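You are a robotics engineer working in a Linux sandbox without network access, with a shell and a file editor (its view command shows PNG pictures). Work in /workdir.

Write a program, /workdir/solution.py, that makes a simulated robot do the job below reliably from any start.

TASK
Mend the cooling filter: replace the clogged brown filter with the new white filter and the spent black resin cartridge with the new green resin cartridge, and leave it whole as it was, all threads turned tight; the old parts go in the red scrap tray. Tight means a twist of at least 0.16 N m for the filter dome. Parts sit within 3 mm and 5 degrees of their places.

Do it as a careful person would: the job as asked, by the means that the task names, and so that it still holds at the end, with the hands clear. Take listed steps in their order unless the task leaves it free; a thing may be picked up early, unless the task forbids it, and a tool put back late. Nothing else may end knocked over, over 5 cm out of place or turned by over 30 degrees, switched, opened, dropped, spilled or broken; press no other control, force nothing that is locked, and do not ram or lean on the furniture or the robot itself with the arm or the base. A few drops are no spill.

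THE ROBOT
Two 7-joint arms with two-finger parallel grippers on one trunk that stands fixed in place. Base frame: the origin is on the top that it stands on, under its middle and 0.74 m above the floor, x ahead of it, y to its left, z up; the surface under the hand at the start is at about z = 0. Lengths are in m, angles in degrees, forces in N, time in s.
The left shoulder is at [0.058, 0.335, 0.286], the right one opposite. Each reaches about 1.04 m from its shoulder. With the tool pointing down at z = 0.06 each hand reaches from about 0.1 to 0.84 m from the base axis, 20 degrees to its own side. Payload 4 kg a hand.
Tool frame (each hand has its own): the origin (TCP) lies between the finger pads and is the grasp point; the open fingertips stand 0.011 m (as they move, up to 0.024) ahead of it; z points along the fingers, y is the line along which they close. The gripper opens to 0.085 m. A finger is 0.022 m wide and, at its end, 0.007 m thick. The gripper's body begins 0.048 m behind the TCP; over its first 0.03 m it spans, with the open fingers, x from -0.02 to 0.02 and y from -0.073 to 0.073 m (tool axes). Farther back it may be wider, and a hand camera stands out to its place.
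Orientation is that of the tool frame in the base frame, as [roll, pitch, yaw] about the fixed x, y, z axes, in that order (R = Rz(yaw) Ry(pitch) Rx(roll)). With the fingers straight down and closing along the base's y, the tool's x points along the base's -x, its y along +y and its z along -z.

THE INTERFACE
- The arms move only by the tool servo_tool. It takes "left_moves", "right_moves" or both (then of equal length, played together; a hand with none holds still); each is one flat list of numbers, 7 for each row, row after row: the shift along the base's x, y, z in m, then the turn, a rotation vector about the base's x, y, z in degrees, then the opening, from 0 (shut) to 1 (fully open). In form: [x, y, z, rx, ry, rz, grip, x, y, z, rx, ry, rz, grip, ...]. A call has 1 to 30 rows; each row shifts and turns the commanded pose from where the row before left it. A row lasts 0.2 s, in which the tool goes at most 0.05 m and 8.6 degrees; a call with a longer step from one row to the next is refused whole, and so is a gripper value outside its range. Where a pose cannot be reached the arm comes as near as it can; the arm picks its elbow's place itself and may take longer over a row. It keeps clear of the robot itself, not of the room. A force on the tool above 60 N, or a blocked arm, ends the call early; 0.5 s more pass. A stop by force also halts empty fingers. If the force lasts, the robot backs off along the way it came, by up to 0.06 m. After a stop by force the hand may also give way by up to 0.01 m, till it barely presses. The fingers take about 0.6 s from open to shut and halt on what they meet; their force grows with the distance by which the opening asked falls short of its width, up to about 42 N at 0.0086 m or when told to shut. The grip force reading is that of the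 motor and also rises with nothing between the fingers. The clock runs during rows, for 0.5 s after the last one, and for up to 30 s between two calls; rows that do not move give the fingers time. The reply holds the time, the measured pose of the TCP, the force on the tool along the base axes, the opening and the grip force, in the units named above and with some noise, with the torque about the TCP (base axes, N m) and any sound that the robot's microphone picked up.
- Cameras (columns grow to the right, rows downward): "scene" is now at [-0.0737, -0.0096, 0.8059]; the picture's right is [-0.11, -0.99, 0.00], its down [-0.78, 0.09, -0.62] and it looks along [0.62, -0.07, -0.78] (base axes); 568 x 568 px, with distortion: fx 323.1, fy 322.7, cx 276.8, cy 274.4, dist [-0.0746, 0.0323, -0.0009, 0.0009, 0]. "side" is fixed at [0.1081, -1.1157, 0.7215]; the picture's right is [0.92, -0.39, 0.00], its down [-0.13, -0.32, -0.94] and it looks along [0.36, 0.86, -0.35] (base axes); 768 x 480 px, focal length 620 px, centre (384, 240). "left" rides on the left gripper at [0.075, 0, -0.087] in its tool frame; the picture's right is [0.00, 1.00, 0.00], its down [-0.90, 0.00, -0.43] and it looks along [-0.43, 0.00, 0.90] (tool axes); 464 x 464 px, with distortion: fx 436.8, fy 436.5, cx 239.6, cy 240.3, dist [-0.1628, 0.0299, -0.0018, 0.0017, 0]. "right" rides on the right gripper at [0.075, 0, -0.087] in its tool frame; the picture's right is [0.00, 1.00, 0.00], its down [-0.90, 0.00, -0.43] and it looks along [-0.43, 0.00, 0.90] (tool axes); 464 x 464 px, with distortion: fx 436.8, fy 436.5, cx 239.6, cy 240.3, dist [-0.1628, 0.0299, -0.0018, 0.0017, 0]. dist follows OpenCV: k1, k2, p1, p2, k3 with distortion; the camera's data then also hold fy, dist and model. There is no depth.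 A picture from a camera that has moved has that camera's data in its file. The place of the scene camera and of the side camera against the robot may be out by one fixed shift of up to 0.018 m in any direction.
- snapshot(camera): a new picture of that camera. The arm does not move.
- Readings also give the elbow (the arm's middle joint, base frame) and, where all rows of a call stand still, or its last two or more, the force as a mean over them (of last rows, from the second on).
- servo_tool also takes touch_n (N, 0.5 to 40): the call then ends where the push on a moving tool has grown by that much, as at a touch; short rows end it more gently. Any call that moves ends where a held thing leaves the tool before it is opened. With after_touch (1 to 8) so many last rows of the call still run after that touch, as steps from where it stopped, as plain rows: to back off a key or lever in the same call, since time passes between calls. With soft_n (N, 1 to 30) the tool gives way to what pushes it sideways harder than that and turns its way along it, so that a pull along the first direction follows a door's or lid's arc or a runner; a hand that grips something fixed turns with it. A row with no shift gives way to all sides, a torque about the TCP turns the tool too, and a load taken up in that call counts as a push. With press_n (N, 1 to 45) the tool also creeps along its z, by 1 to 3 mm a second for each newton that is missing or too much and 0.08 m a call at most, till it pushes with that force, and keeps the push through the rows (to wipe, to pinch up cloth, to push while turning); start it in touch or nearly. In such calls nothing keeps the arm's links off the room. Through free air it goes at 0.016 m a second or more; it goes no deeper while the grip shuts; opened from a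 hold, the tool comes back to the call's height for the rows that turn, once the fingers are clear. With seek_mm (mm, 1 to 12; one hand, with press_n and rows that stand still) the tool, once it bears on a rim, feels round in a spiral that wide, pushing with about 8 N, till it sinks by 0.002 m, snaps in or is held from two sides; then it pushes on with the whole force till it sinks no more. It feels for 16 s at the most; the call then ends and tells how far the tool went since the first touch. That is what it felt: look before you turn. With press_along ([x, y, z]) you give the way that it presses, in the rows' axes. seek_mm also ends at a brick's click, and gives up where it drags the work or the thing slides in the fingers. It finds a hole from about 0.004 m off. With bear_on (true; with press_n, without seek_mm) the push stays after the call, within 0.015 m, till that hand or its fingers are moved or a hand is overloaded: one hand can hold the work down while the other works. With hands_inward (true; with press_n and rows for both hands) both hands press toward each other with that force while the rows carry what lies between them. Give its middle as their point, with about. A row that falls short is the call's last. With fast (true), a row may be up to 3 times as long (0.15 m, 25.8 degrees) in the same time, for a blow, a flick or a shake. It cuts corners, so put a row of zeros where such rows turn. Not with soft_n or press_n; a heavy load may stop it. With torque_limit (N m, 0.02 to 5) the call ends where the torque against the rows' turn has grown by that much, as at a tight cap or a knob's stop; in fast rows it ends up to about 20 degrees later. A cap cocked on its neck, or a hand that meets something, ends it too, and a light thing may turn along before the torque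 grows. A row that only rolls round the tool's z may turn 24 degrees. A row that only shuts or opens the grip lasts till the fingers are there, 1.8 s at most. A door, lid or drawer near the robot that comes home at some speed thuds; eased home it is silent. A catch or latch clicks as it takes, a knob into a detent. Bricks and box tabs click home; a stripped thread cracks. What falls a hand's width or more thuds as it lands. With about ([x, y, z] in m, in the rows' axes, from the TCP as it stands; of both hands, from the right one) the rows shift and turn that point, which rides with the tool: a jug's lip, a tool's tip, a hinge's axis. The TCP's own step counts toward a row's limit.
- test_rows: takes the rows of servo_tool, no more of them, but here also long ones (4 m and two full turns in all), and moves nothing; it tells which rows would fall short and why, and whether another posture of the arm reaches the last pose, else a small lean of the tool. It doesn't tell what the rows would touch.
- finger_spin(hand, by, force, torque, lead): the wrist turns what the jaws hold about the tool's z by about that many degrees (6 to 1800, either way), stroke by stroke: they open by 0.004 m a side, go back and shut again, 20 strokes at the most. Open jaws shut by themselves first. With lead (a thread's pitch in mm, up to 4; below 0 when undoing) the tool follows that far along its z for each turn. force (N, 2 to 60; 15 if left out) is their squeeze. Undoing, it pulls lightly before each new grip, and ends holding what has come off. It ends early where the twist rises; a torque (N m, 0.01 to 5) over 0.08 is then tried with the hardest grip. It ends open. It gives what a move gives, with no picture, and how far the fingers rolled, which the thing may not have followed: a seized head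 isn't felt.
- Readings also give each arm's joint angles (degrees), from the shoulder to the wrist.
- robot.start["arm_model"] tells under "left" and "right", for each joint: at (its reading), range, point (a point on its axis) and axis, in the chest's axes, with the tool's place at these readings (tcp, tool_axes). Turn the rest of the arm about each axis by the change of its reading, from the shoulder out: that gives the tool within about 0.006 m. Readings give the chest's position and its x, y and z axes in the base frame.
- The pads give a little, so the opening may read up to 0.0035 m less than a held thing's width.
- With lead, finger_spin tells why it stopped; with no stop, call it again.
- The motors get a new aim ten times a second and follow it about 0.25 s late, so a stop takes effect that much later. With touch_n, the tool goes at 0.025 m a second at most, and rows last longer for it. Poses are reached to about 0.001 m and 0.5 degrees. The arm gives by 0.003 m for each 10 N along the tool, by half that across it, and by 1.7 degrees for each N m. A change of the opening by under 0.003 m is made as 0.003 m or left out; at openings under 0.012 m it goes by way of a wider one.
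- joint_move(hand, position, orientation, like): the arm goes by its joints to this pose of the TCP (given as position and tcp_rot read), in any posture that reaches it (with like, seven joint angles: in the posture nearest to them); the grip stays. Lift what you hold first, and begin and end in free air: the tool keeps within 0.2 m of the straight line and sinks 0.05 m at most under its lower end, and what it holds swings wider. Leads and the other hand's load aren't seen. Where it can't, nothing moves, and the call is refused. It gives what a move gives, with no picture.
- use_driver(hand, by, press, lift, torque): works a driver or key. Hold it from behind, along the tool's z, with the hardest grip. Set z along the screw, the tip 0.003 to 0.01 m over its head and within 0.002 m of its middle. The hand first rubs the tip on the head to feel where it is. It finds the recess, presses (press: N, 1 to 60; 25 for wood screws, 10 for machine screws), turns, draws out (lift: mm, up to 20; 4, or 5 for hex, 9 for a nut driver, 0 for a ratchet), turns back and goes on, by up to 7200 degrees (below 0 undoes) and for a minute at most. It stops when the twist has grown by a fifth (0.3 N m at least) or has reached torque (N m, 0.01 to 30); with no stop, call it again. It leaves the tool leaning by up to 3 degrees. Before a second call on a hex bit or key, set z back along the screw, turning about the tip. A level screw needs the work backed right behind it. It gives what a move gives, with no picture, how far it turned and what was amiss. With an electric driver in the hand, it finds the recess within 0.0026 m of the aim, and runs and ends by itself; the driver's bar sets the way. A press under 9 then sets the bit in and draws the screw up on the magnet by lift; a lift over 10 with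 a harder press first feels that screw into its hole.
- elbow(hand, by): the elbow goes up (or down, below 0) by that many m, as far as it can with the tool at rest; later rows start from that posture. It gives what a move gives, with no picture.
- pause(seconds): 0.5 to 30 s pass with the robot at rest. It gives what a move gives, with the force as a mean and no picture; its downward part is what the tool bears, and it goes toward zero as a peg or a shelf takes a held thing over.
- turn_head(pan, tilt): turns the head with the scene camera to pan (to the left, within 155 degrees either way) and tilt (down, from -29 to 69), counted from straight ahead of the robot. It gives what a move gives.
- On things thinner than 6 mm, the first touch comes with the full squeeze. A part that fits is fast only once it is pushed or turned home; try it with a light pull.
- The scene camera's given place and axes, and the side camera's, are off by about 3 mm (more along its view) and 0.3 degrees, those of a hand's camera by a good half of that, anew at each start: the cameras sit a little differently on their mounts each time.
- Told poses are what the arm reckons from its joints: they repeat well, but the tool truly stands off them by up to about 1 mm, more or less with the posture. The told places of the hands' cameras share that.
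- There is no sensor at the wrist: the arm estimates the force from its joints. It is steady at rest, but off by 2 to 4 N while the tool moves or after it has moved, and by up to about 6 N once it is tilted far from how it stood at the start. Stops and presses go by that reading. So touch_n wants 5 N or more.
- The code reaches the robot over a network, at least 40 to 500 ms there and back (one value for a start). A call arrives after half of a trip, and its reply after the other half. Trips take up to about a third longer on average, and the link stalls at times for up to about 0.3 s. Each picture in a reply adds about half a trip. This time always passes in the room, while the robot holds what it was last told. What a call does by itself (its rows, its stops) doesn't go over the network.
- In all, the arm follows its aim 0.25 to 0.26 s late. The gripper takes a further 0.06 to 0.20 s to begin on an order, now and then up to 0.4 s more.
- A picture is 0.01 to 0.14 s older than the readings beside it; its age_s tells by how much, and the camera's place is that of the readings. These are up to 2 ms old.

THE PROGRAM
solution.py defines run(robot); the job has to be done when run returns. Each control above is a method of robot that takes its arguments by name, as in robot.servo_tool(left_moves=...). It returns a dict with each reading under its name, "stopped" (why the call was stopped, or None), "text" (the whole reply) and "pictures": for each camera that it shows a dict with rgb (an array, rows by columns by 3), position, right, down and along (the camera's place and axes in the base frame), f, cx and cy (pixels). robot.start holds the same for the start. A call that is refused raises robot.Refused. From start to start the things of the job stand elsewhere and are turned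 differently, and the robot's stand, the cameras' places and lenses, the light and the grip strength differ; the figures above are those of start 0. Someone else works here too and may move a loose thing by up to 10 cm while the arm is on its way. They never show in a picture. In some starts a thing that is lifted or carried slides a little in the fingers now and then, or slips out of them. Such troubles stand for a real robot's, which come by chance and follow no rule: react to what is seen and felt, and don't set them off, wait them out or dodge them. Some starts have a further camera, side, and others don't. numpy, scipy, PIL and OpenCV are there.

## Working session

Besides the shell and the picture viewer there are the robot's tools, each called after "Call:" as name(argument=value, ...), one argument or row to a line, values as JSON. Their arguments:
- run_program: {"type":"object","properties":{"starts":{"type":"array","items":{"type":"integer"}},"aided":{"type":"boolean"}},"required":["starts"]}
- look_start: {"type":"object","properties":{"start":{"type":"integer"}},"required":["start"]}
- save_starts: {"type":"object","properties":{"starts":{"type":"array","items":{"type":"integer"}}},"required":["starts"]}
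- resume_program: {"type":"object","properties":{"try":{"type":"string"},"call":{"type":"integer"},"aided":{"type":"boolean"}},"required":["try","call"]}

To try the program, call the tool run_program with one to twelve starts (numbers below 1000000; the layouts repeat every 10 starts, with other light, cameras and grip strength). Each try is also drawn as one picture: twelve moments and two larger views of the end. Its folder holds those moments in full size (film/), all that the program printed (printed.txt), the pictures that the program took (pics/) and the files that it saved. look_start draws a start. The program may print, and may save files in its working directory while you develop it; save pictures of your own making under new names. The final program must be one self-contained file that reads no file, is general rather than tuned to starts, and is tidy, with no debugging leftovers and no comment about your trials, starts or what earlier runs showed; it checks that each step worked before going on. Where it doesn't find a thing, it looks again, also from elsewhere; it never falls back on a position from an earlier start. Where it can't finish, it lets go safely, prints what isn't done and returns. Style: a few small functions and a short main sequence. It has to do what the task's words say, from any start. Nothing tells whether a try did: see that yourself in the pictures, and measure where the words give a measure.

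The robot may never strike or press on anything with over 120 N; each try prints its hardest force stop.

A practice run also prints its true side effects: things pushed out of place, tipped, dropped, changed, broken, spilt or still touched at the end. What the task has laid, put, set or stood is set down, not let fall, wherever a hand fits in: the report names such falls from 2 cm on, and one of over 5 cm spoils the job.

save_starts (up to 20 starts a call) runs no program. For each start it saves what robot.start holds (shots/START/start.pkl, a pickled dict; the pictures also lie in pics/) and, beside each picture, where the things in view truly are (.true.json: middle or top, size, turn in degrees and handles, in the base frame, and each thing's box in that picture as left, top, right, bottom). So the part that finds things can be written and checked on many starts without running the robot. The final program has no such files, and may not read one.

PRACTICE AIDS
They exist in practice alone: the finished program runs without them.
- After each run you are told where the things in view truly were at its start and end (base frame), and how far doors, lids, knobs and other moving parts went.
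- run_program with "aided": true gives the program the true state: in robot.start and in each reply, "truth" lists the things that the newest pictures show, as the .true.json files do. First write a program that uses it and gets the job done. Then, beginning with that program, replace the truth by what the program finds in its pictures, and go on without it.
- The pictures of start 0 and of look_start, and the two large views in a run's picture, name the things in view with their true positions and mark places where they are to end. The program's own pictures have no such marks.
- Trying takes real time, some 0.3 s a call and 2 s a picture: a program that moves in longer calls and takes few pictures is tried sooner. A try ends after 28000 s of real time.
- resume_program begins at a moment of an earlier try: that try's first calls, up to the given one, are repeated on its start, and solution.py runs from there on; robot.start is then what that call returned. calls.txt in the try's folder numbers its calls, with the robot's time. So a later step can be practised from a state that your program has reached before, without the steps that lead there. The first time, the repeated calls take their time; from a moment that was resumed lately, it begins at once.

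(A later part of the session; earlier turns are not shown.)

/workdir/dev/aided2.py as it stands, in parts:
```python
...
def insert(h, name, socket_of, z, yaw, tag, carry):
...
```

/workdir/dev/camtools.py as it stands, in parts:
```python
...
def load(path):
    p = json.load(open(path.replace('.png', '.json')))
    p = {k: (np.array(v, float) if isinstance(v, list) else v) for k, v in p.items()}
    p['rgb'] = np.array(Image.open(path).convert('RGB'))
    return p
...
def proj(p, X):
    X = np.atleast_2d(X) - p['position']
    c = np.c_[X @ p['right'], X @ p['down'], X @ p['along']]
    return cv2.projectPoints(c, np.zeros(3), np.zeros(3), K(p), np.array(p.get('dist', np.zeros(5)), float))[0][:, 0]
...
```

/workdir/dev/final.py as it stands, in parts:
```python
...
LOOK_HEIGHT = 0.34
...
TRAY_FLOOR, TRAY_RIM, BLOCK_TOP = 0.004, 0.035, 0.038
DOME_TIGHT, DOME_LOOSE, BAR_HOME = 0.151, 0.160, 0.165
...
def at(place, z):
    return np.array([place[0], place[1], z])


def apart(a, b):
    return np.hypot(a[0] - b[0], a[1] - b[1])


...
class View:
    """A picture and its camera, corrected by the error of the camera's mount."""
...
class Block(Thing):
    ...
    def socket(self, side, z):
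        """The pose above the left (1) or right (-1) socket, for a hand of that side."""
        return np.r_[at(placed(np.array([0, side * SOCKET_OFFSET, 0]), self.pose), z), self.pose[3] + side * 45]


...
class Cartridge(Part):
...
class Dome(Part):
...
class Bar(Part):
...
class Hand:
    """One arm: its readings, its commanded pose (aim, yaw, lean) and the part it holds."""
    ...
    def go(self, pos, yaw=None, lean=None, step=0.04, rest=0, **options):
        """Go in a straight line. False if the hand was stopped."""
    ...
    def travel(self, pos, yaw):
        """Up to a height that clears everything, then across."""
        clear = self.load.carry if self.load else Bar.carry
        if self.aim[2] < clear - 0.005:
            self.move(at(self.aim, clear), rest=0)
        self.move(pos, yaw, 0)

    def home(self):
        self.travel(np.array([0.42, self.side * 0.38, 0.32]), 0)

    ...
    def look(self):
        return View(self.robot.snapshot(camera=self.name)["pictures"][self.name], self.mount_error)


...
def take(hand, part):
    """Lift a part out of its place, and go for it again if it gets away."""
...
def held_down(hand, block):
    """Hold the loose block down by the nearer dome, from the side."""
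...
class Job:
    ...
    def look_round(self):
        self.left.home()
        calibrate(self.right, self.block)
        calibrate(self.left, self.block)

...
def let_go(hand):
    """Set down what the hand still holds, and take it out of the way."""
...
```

```bash
cd /workdir; for s in 20 228; do echo == $s; tail -42 runs/019_start$s/trace.txt | cut -c1-190; done
```

```text
== 20
 520.2     = loosen(dome R) None [ 0.3368 -0.1913  0.1325] 0.0 0.0396 ([-2.1, 1.0, -3.7], 0.05, [-27, 47, -85, 125, 55, 64, 92])
 522.4   < take(R dome) None [ 0.3371 -0.1915  0.2808] 0.0 0.0396 ([-2.0, 0.2, -1.2], -0.02, [-37, 38, -103, 108, 38, 84, 106])
 524.4   = find(white cartridge) [  0.5023  -0.1048   0.1228 -22.4987] q 0.88 pic 69
 524.4   = neck_spot(white cartridge [-0.0003 -0.0005 -0.0848] R) [  0.502   -0.1053   0.16   -22.4987] [ 0.5433 -0.1223  0.2801] -22.5 0.0396 ([0.9, 0.2, -0.5], 0.04, [-8, 49, -75, 68, 47, 
 532.5   = feel(R 0.20500000000000002) False [ 0.5023 -0.1057  0.205 ] -22.5 0.0396 ([-0.1, 0.1, -1.1], 0.15, [-9, 51, -74, 84, 49, 82, 92])
 532.5   = in_hand(R) [  0.5021  -0.1058   0.1988 -22.4987] [ 0.5023 -0.1057  0.205 ] -22.5 0.0396 ([-0.1, 0.1, -1.1], 0.15, [-9, 51, -74, 84, 49, 82, 92]) q 0.66 pic 70
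 539.4   = feel(R 0.153) True [ 0.5029 -0.1056  0.1656] -22.6 0.0396 ([-2.8, -4.4, -0.9], 0.18, [-9, 54, -72, 87, 52, 77, 90])
 539.4   = in_hand(R) [  0.5027  -0.1055   0.1597 -22.5998] [ 0.5029 -0.1056  0.1656] -22.6 0.0396 ([-2.8, -4.4, -0.9], 0.18, [-9, 54, -72, 87, 52, 77, 90]) q 0.65 pic 71
 539.4   = lower(R [  0.502   -0.1053   0.16   -22.4987]) True [ 0.5029 -0.1056  0.1656] -22.6 0.0396 ([-2.8, -4.4, -0.9], 0.18, [-9, 54, -72, 87, 52, 77, 90])
 539.4   > screw_down(R dome)
 547.3     roll -230 True gained 230.0 [ 0.5014 -0.1053  0.1634] ([-4.6, -2.0, 0.4], 0.02, [66, 50, 73, 91, -49, 77, -71])
 558.3     roll -230 True gained 230.0 [ 0.5017 -0.1055  0.1609] ([-5.6, -5.9, -1.1], 0.12, [65, 49, 71, 91, -48, 75, -72])
 569.6     roll -230 True gained 230.0 [ 0.5015 -0.1054  0.159 ] ([-4.0, -5.5, 0.6], 0.18, [65, 49, 71, 91, -48, 75, -72])
 580.0     roll -230 True gained 230.0 [ 0.5014 -0.1054  0.1572] ([-4.3, -1.5, -0.6], 0.01, [65, 49, 70, 91, -48, 74, -72])
 588.3     roll -105 True gained 105.0 [ 0.5017 -0.1054  0.1564] ([-3.1, -1.8, -2.7], 0.17, [36, 33, 14, 90, -9, 57, 21])
 594.9     roll -27 True gained 27.0 [ 0.5016 -0.1055  0.1562] ([-1.9, -0.4, -0.4], 0.21, [40, 34, 21, 91, -13, 58, -2])
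 603.4     roll -27 True gained 27.0 [ 0.5015 -0.1054  0.1559] ([-2.0, 1.2, 0.0], 0.39, [44, 35, 27, 91, -18, 58, -25])
 604.4     roll -27 False gained -0.2 [ 0.5015 -0.1055  0.1559] ([-2.6, 2.1, -0.9], 0.01, [44, 35, 27, 91, -18, 58, -26])
 605.5     roll -27 False gained 0.1 [ 0.5015 -0.1055  0.1559] ([-2.7, 2.0, -1.0], 0.15, [44, 35, 27, 91, -18, 58, -26])
 605.5   < screw_down(R dome) True [ 0.5015 -0.1055  0.1559] -193.9 0.0396 ([-2.7, 2.0, -1.0], 0.15, [44, 35, 27, 91, -18, 58, -26])
 613.7   = measure(dome) [  0.5026  -0.1058   0.1507 -22.4987] q 0.75 pic 73
 613.7   = stands(R dome) True [ 0.5019 -0.1049  0.2808] -22.5 0.0624 ([-1.1, 0.7, -0.9], 0.13, [15, 28, -20, 76, 10, 77, 123])
 613.7 < bring(R dome) None [ 0.5019 -0.1049  0.2808] -22.5 0.0624 ([-1.1, 0.7, -0.9], 0.13, [15, 28, -20, 76, 10, 77, 123])
 616.6 > bring(L dome)
 616.6   > take(L dome)
 619.6     = find(dome) [0.3365 0.1905 0.1134 0.    ] q 1.0 pic 74
 628.6     = feel(L 0.11838681151534022) False [0.3363 0.1905 0.1181] 0.0 0.062 ([0.2, -0.1, -0.4], 0.31, [-10, 26, -48, 126, 30, 40, 120])
 628.6     = measure(dome) None q 0.07 pic 75
 628.6     = grasp(L dome) False [0.3363 0.1905 0.1181] 0.0 0.062 ([0.2, -0.1, -0.4], 0.31, [-10, 26, -48, 126, 30, 40, 120])
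 632.0     = find(dome) None q 0.07 pic 76
 633.6     = find(dome) None q 0.07 pic 77
 635.3     = find(dome) None q 0.07 pic 78
 637.5     = find(dome) None q 0.15 pic 79
 640.8     = find(dome) None q 0.18 pic 80
 643.0     = find(dome) None q 0.18 pic 81
 643.0     !! grasp(L dome) Stuck('the dome is not to be seen')
 643.0   !! take(L dome) Stuck('the dome is not to be seen')
 643.0 !! bring(L dome) Stuck('the dome is not to be seen')
 643.0 > let_go(L)
 646.9 < let_go(L) None [0.4202 0.3803 0.32  ] 0.0 0.062 ([-0.6, -1.5, 0.5], 0.08, [-52, 14, -55, 94, 12, 78, 175])
 646.9 > let_go(R)
 648.6 < let_go(R) None [ 0.4201 -0.3804  0.3204] 0.0 0.0624 ([-0.3, -0.2, -1.8], 0.17, [-52, 14, -55, 94, 12, 78, 175])
== 228
 125.0     = find(dome) [  0.4542  -0.1545   0.151  -35.9144] q 1.0 pic 22
 134.1     = feel(R 0.156) False [ 0.4537 -0.1552  0.1545] -35.9 0.0619 ([1.1, 0.7, -0.2], 0.02, [-10, 37, -52, 102, 34, 58, 88])
 134.1     = measure(dome) [  0.4539  -0.1545   0.152  -35.9144] q 0.81 pic 23
 139.2     = grasp(R dome) True [ 0.4541 -0.1546  0.1561] -35.9 0.04 ([1.4, -0.1, 0.5], 0.0, [-10, 37, -52, 102, 34, 59, 88])
 193.3     = feel(R 0.18) False [ 0.4537 -0.1546  0.1794] -35.0 0.04 ([1.2, -0.2, -1.4], -0.04, [-20, 54, -84, 99, 55, 80, 70])
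 193.3     = loosen(dome R) None [ 0.4537 -0.1546  0.1794] -35.0 0.04 ([1.2, -0.2, -1.4], -0.04, [-20, 54, -84, 99, 55, 80, 70])
 195.2   < take(R dome) None [ 0.454  -0.1541  0.2803] -35.0 0.04 ([0.6, 0.3, -0.5], -0.02, [-20, 47, -90, 88, 47, 91, 76])
 197.0   = bare_spot(R) [ 0.334 -0.187  0.113  0.   ] [ 0.3695 -0.1197  0.3394] 0.0 0.04 ([1.3, 0.2, -0.3], 0.07, [-17, 44, -104, 90, 44, 100, 97])
 207.3   = feel(R 0.158) False [ 0.3335 -0.1872  0.1565] 0.0 0.04 ([1.0, -0.4, 0.2], 0.09, [-26, 56, -98, 123, 57, 78, 84])
 207.3   = in_hand(R) [ 0.3334 -0.187   0.1515  0.    ] [ 0.3335 -0.1872  0.1565] 0.0 0.04 ([1.0, -0.4, 0.2], 0.09, [-26, 56, -98, 123, 57, 78, 84]) q 0.58 pic 25
 212.3   = feel(R 0.10600000000000001) True [ 0.3335 -0.1866  0.1187] -0.2 0.04 ([0.5, -0.5, -0.2], 0.15, [-24, 59, -92, 126, 63, 74, 81])
 212.3   = in_hand(R) [ 0.3335 -0.1863  0.1133 -0.1997] [ 0.3335 -0.1866  0.1187] -0.2 0.04 ([0.5, -0.5, -0.2], 0.15, [-24, 59, -92, 126, 63, 74, 81]) q 0.4 pic 26
 212.3   = lower(R [ 0.334 -0.187  0.113  0.   ]) True [ 0.3335 -0.1866  0.1187] -0.2 0.04 ([0.5, -0.5, -0.2], 0.15, [-24, 59, -92, 126, 63, 74, 81])
 216.7   = measure(dome) [ 0.3328 -0.186   0.1138  0.    ] q 0.68 pic 28
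 216.7   = stands(R dome) True [ 0.3339 -0.1864  0.2801] 0.0 0.0627 ([1.9, -0.4, 0.9], -0.04, [-31, 47, -110, 108, 44, 92, 94])
 216.7 < bring(R dome) None [ 0.3339 -0.1864  0.2801] 0.0 0.0627 ([1.9, -0.4, 0.9], -0.04, [-31, 47, -110, 108, 44, 92, 94])
 219.0 > bring(L dome)
 219.0   > take(L dome)
 223.3     = find(dome) [ 0.4354 -0.0359  0.151  54.0856] q 1.0 pic 29
 232.5     = feel(L 0.156) False [ 0.4354 -0.0361  0.1568] 54.1 0.0624 ([1.2, 0.2, 1.5], -0.04, [21, 44, -43, 82, 31, 67, 58])
 232.5     = measure(dome) [ 0.4351 -0.036   0.1519 54.0856] q 0.81 pic 30
 237.5     = grasp(L dome) True [ 0.4352 -0.036   0.1585] 54.1 0.04 ([3.0, -0.6, 2.5], -0.01, [20, 44, -43, 82, 31, 66, 58])
 290.1     = feel(L 0.18) False [ 0.4338 -0.0357  0.1818] 265.0 0.0395 ([1.6, 2.0, -0.8], -0.03, [80, 50, 71, 83, -47, 80, -93])
 290.1     = loosen(dome L) None [ 0.4338 -0.0357  0.1818] 265.0 0.0395 ([1.6, 2.0, -0.8], -0.03, [80, 50, 71, 83, -47, 80, -93])
 292.0   < take(L dome) None [ 0.4342 -0.0357  0.2819] 265.0 0.0395 ([1.2, 0.7, -1.8], -0.04, [79, 45, 74, 71, -42, 92, -98])
 295.6      ! left ['heard: thud', 'stopped in row 16 (left hand): the held thing left the tool; the commanded pose is now the measured one']
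 295.6      ? move retried left 1 [0.37 0.12 0.34] [0.407  0.0292 0.3075] (0, 0) ([0.6, 2.1, -0.2], -0.06, [73, 25, 50, 82, -20, 81, 3])
 295.6   !! bare_spot(L) Dropped('the dome slipped out of the fingers')
 295.6   > take(L dome)
 300.6     = find(dome) None q 0.81 pic 31
 302.3     = find(dome) None q 0.81 pic 32
 304.2     = find(dome) None q 0.21 pic 33
 306.4     = find(dome) None q 0.2 pic 34
 309.1     = find(dome) None q 0.2 pic 35
 311.4     = find(dome) None q 0.2 pic 36
 311.4     !! grasp(L dome) Stuck('the dome is not to be seen')
 311.4   !! take(L dome) Stuck('the dome is not to be seen')
 311.4 !! bring(L dome) Stuck('the dome is not to be seen')
 311.4 > let_go(L)
 317.2 < let_go(L) None [0.421  0.3799 0.3197] 0.0 0.0619 ([1.5, 0.3, -0.2], -0.05, [-51, 14, -54, 94, 12, 78, 175])
 317.2 > let_go(R)
 319.0 < let_go(R) None [ 0.4203 -0.38    0.3202] 0.0 0.0627 ([0.3, 0.9, 1.3], 0.05, [-59, 49, -108, 94, 47, 101, 134])
```

View /workdir/runs/019_start228/film.png

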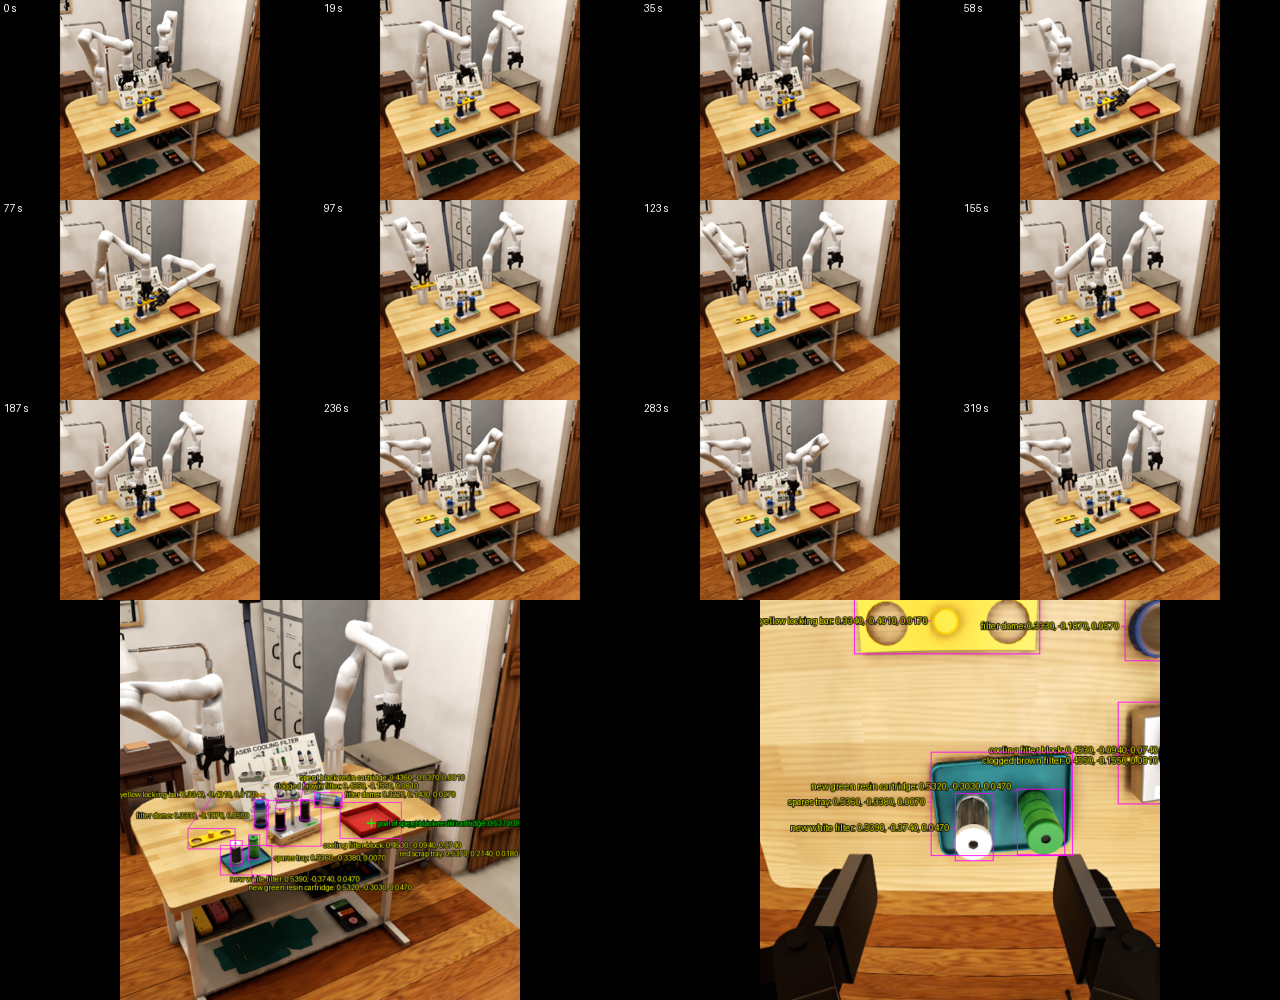

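```bash
cd /workdir; cat > dev/pv.py <<'E'
import glob, sys
from PIL import Image, ImageDraw
def files(run): return sorted((f for f in glob.glob(f'/workdir/runs/{run}/pics/*.png') if not f.split('/')[-1].startswith('000_')), key=lambda f:int(f.split('/')[-1].split('_')[0]))
def sheet(items, out, cols=3):
    W=Image.new('RGB',(464*cols,464*((len(items)+cols-1)//cols)))
    for i,(run,n) in enumerate(items):
        im=Image.open(files(run)[n-1]).convert('RGB').resize((464,464)); ImageDraw.Draw(im).text((4,4),f'{run} {n}',fill=(255,0,255)); W.paste(im,(464*(i%cols),464*(i//cols)))
    W.save(out)
if __name__=='__main__':
    sheet([(sys.argv[1],int(n)) for n in sys.argv[2:]],'/tmp/v.png')
E
python3 dev/pv.py 019_start20 74 75 76 77 78 80
```

```text
(no output)
```

View /tmp/v.png

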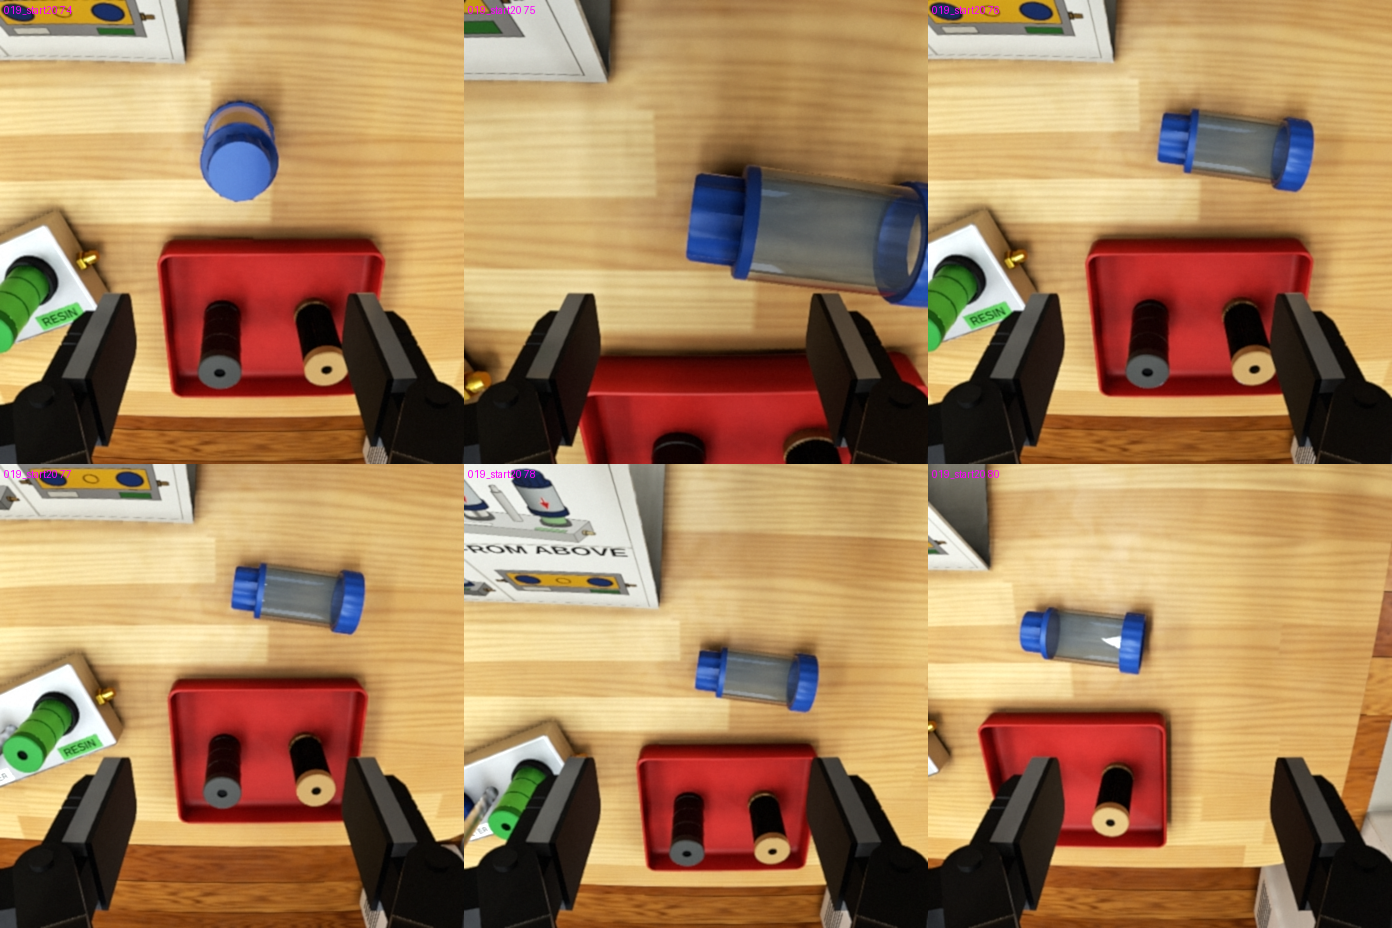

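```bash
cd /workdir; for d in runs/019_start*; do echo == $d; grep -E '!!|   ! |\? move|\) None .*pic|(grasp|lower|stands|screw_down|snap_home)\(.*\) False' $d/trace.txt | grep -v 'heard: snap' | cut -c1-170 | head -8; done
```

```text
== runs/019_start108
  94.2      ! right ['heard: pop']
 105.0    ? move retried left 1 [0.4281 0.0567 0.24  ] [0.4279 0.0565 0.2395] () ([4.0, -1.5, 5.2], -0.61, [-46, 60, -70, 124, -52, 20, 133])
== runs/019_start119
  91.4      ! right ['heard: pop']
== runs/019_start20
  74.5      ! right ['heard: pop']
 628.6     = measure(dome) None q 0.07 pic 75
 628.6     = grasp(L dome) False [0.3363 0.1905 0.1181] 0.0 0.062 ([0.2, -0.1, -0.4], 0.31, [-10, 26, -48, 126, 30, 40, 120])
 632.0     = find(dome) None q 0.07 pic 76
 633.6     = find(dome) None q 0.07 pic 77
 635.3     = find(dome) None q 0.07 pic 78
 637.5     = find(dome) None q 0.15 pic 79
 640.8     = find(dome) None q 0.18 pic 80
== runs/019_start228
  80.6      ! right ['heard: pop']
 295.6      ! left ['heard: thud', 'stopped in row 16 (left hand): the held thing left the tool; the commanded pose is now the measured one']
 295.6      ? move retried left 1 [0.37 0.12 0.34] [0.407  0.0292 0.3075] (0, 0) ([0.6, 2.1, -0.2], -0.06, [73, 25, 50, 82, -20, 81, 3])
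 295.6   !! bare_spot(L) Dropped('the dome slipped out of the fingers')
 300.6     = find(dome) None q 0.81 pic 31
 302.3     = find(dome) None q 0.81 pic 32
 304.2     = find(dome) None q 0.21 pic 33
 306.4     = find(dome) None q 0.2 pic 34
== runs/019_start31
  84.1      ! right ['heard: pop']
== runs/019_start339
  84.7      ! right ['heard: pop']
 306.4      ? move retried left 1 [0.339 0.044 0.28 ] [0.3396 0.0447 0.2805] (np.float64(0.0), 0) ([-0.4, 0.7, -2.0], 0.0, [56, 14, 13, 96, -3, 70, 138])
== runs/019_start42
  88.0      ! right ['heard: pop']
  95.9    ? move retried left 1 [0.54   0.0753 0.1192] [0.5404 0.0747 0.1194] () ([-1.3, -1.8, -4.8], -0.11, [-23, 74, -45, 75, -25, 68, 122])
== runs/019_start53
  84.8      ! right ['heard: pop']
 712.5     = measure(dome) None q 0.0 pic 75
 712.5     = grasp(L dome) False [0.341  0.0405 0.1176] 0.3 0.0617 ([-1.3, -0.6, 2.0], 0.18, [14, 36, -46, 109, 34, 49, 102])
== runs/019_start64
  75.6      ! right ['heard: pop']
== runs/019_start75
  74.9      ! right ['heard: pop']
== runs/019_start86
  76.7      ! right ['heard: pop']
== runs/019_start97
  93.3      ! right ['heard: pop']
```

```bash
cd /workdir; cat dev/data.py | head -40; ls shots | head; python3 - <<'E'
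import json,glob
f=sorted(glob.glob('/workdir/shots/*/pics/*scene*.true.json'))[0]
d=json.load(open(f)); print(f); print(json.dumps(d)[:1800])
E
grep -n "truth" dev/aided2.py | head -20
```

```text
import json, glob, os, re, numpy as np
from PIL import Image, ImageDraw
import sys; sys.path.insert(0, '/workdir/dev')
from camtools import load
def entries(run):
    L = json.load(open(f'{run}/log.json'))
    P = [p for p in sorted(glob.glob(f'{run}/pics/*.png')) if not os.path.basename(p).startswith('000') and ('left' in p or 'right' in p)]
    assert len(P) == len(L), (run, len(P), len(L))
    for e, p in zip(L, P): e['path'] = p; e['run'] = run.split('/')[-1]
    return L
RUNS = sorted(glob.glob('/workdir/runs/01[67]_*'))
def find(tag, runs=None, k=None):
    out = []
    for r in runs or RUNS:
        es = [e for e in entries(r) if re.fullmatch(tag, e['tag'])]
        out += es if k is None else es[k:k + 1]
    return out
def sheet(ims, labels, out, cols=4, scale=1.0):
    ims = [Image.fromarray(m) if isinstance(m, np.ndarray) else m for m in ims]
    ims = [m.resize((int(m.width * scale), int(m.height * scale)), Image.LANCZOS) for m in ims]
    w = max(m.width for m in ims); h = max(m.height for m in ims)
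    W = Image.new('RGB', (w * min(cols, len(ims)), h * ((len(ims) + cols - 1) // cols)))
    for i, m in enumerate(ims):
        m = m.convert('RGB'); d = ImageDraw.Draw(m); d.rectangle((0, 0, 6 * len(labels[i]) + 4, 12), fill=(0, 0, 0)); d.text((2, 0), labels[i], fill=(255, 255, 255))
        W.paste(m, (w * (i % cols), h * (i // cols)))
    W.save(out)
def show(es, out, cols=4, scale=1.0):
    sheet([Image.open(e['path']) for e in es], [e['run'][4:] + ' ' + e['tag'] for e in es], out, cols, scale)
0
1
10
11
12
13
14
15
16
17
/workdir/shots/0/pics/000_scene.true.json
{"time_s": 0.0, "things": [{"name": "cooling filter block", "centre": [0.486, -0.047, 0.074], "size": [0.236, 0.1, 0.147], "yaw": 112.0, "tilt": 0, "foot_top_z": [0.0, 0.147], "box": [231, 274, 306, 321]}, {"name": "new white filter", "centre": [0.466, -0.336, 0.047], "size": [0.037, 0.037, 0.085], "yaw": 68.0, "tilt": 0, "foot_top_z": [0.004, 0.089], "box": [357, 271, 376, 297]}, {"name": "new green resin cartridge", "centre": [0.493, -0.269, 0.047], "size": [0.037, 0.037, 0.085], "yaw": 68.0, "tilt": 0, "foot_top_z": [0.004, 0.089], "box": [334, 266, 351, 292]}, {"name": "filter dome", "centre": [0.501, -0.105, 0.095], "size": [0.058, 0.058, 0.113], "yaw": 112.0, "tilt": 0, "foot_top_z": [0.038, 0.151], "box": [279, 253, 298, 291]}, {"name": "filter dome", "centre": [0.455, 0.006, 0.095], "size": [0.058, 0.058, 0.113], "yaw": 112.0, "tilt": 0, "foot_top_z": [0.038, 0.151], "box": [241, 270, 262, 308]}, {"name": "yellow locking bar", "centre": [0.478, -0.05, 0.148], "size": [0.176, 0.054, 0.034], "yaw": 112.0, "tilt": 0, "foot_top_z": [0.131, 0.165], "box": [236, 252, 303, 291]}, {"name": "clogged brown filter", "centre": [0.501, -0.105, 0.081], "size": [0.037, 0.037, 0.085], "yaw": 112.0, "tilt": 0, "foot_top_z":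 [0.038, 0.123], "box": [282, 271, 295, 286]}, {"name": "spent black resin cartridge", "centre": [0.455, 0.006, 0.081], "size": [0.037, 0.037, 0.085], "yaw": 112.0, "tilt": 0, "foot_top_z": [0.038, 0.123], "box": [245, 287, 258, 302]}, {"name": "red scrap tray", "top": [0.516, 0.221, 0.004], "size": [0.188, 0.158], "yaw": 91.0}, {"name": "red scrap tray", "centre": [0.516, 0.221, 0.018], "size": [0.2, 0.17, 0.035], "yaw": 91.0, "tilt": 0, "foot_top_z": [0.0, 0.035], "box": [142, 266, 214, 324]}, {"name": "spares tray", "centre": [0.48, -0.302, 0.007], "size": 
27:        x = [l for l in r["text"].split("\n") if not l.startswith(("left", "right", "chest", "head", "time", "truth"))]
89:        LOG.append(dict(tag=tag, hand=s.name, pos=s.pos.tolist(), rot=s.reply[s.name + "_tcp_rot"], yaw=s.yaw, opening=s.opening, time=s.reply["time"], cam=r["pictures"][s.name]["position"].tolist(), truth=r["truth"]))
91:        for t in r["truth"]:
96:        return r["truth"]
102:def pick(truth, name, near):
103:    c = [t for t in truth if name in t["name"] and "centre" in t]
124:            if t is None: say("   not seen", name); t = pick(h.robot.snapshot(camera="scene")["truth"], name, p)
```

```bash
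cd /workdir; python3 - <<'E'
import sys,glob,numpy as np,cv2
sys.path.insert(0,'dev')
import camtools as C
from PIL import Image
ims=[]
for s in (20,31,42,53,64,75,86,97,108,119):
    p=C.load(f'runs/019_start{s}/pics/000_scene.png')
    xs=np.arange(0.85,0.0,-0.004); ys=np.arange(0.85,-0.85,-0.004)
    X,Y=np.meshgrid(xs,ys,indexing='ij')
    uv=C.proj(p,np.c_[X.ravel(),Y.ravel(),np.zeros(X.size)]).reshape(*X.shape,2).astype(np.float32)
    im=cv2.remap(p['rgb'],uv[...,0],uv[...,1],cv2.INTER_LINEAR)
    for x in (0.2,0.4,0.6): im[int((0.85-x)/0.004),::3]=(255,0,255)
    for y in (-0.6,-0.4,-0.2,0,0.2,0.4,0.6): im[::3,int((0.85-y)/0.004)]=(255,0,255)
    ims.append(im)
ims+= [ims[0]*0]*2
Image.fromarray(np.vstack([np.hstack(ims[i:i+3]) for i in range(0,12,3)])).save('/tmp/v.png')
E
```

```text
(no output)
```

View /tmp/v.png

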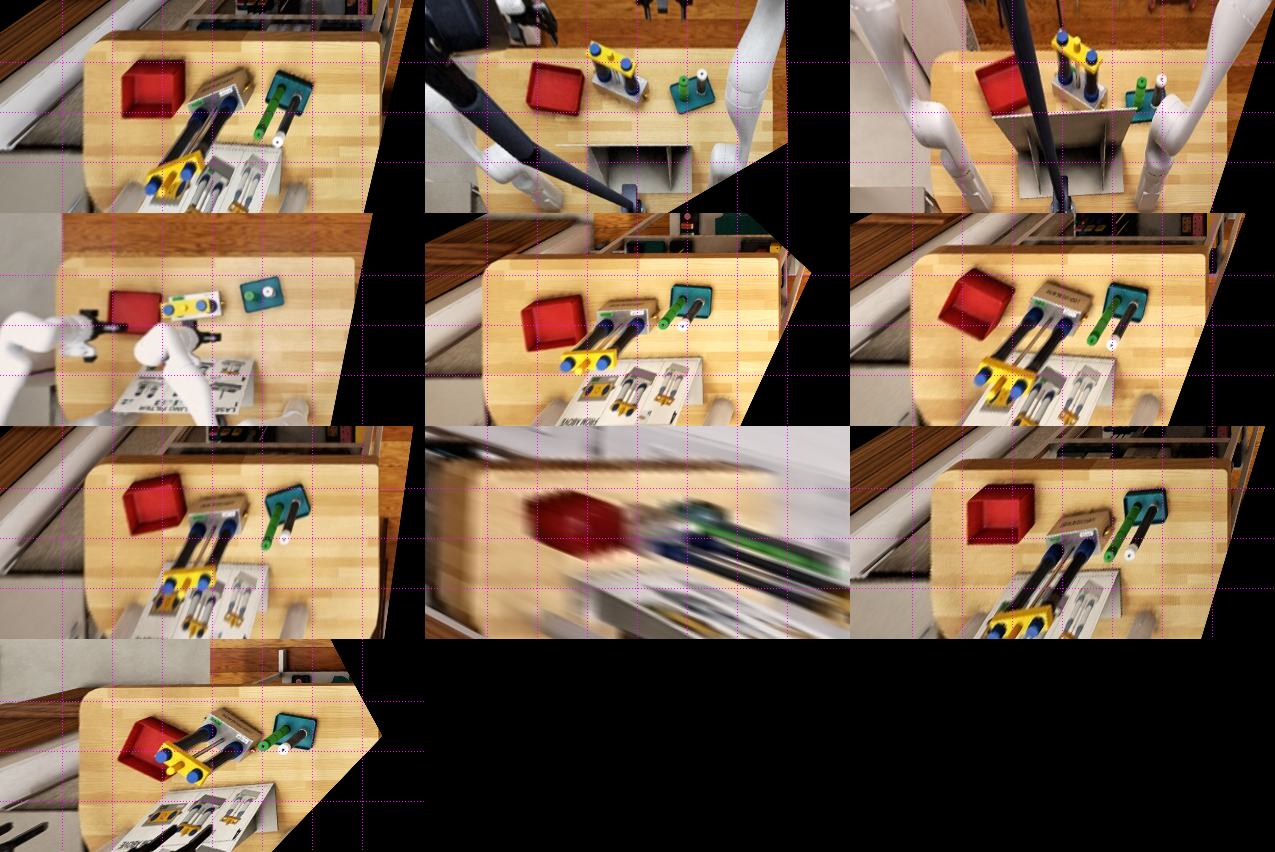

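```bash
cd /workdir/dev && cat > drop.py <<'E'


# ================= drop experiment =================
import json as _json
LOG, TRUTH = [], [None]
_read = Hand.read
def _read2(s, r):
    _read(s, r); s.time = r.get("time", 0)
    if "truth" in r: TRUTH[0] = r["truth"]
Hand.read = _read2
TAG = ["work"]
def _look(s):
    r = s.robot.snapshot(camera=s.name)
    LOG.append(dict(tag=TAG[0], hand=s.name, pos=s.pos.tolist(), yaw=float(s.yaw), err=s.mount_error.tolist(), truth=r["truth"], time=r["time"]))
    _json.dump(LOG, open("log.json", "w")); TRUTH[0] = r["truth"]
    return View(r["pictures"][s.name], s.mount_error)
Hand.look = _look

def run(robot):
    rng = np.random.default_rng(int(1e4 * abs(sum(robot.start["left_position"]) + robot.start["pictures"]["left"]["f"])))
    job = Job(robot); L, R = job.left, job.right
    def drop(hand, goal, name):
        share = rng.uniform(0.0, 1.0); part, hand.load = hand.load, None
        hand.go(hand.aim + share * (np.array(goal) - hand.aim), hand.yaw * (1 - share))
        where = hand.pos.copy(); hand.grip = part.opening
        hand.go(goal, 0, rest=10)
        TAG[0] = name; c = where
        hand.travel(np.array([np.clip(c[0], 0.36, 0.55), c[1], LOOK_HEIGHT]), 0); hand.look()
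        for k in range(3):
            ts = [t for t in TRUTH[0] if name in t["name"] and "centre" in t]
            if ts:
                t = max(ts, key=lambda t: t["tilt"] - 10 * apart(t["centre"], where)); c = t["centre"]
            off = rng.uniform(-1, 1, 2) * ([0.1, 0.15] if k == 0 or not ts else [0.02, 0.02])
            with suppress(Stuck):
                hand.travel(np.array([np.clip(c[0] + off[0], 0.33, 0.6), np.clip(c[1] + off[1], -0.3 if hand is L else -0.6, 0.6 if hand is L else 0.3), LOOK_HEIGHT if k < 2 else 0.26]), rng.uniform(-30, 30) * (k > 0))
            hand.look()
        print(name, "from", np.round(where, 2).tolist(), "->", *([t["centre"], t["tilt"], t["yaw"]] if ts else ["?"]))
        TAG[0] = "work"; hand.home()
    job.look_round()
    def attempt(f):
        try: f()
        except (Stuck, Dropped) as e:
            print("skipped", e); let_go(L); let_go(R)
    def bar():
        job.bar = Bar("locking bar", np.r_[at(job.block.pose, BAR_HOME), job.block.pose[3]])
        with held_down(L, job.block): take(R, job.bar)
        drop(R, [0.37, -0.4, LOOK_HEIGHT], "bar")
    attempt(bar)
    for hand in (R, L):
        def dome():
            take(hand, Dome("dome", job.block.socket(hand.side, DOME_TIGHT), "blue")); drop(hand, [0.35, hand.side * 0.19, 0.3], "dome")
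        attempt(dome)
    for tint, side in (("brown", -1), ("black", 1)):
        def old():
            c = Cartridge(tint, job.block.socket(side, BLOCK_TOP + Cartridge.height), tint); c.pose[3] = job.block.pose[3] + 45
            take(L, c); drop(L, [0.49, 0.28, LOOK_HEIGHT], tint)
        attempt(old)
    for tint, side in (("white", -1), ("green", 1)):
        def new():
            take(R, Cartridge(tint, [0.48, -0.28, TRAY_FLOOR + Cartridge.height, -45], tint)); drop(R, job.block.socket(side, 0.25)[:3], tint)
        attempt(new)
E
cat final.py drop.py > ../solution.py
```

```text
(no output)
```

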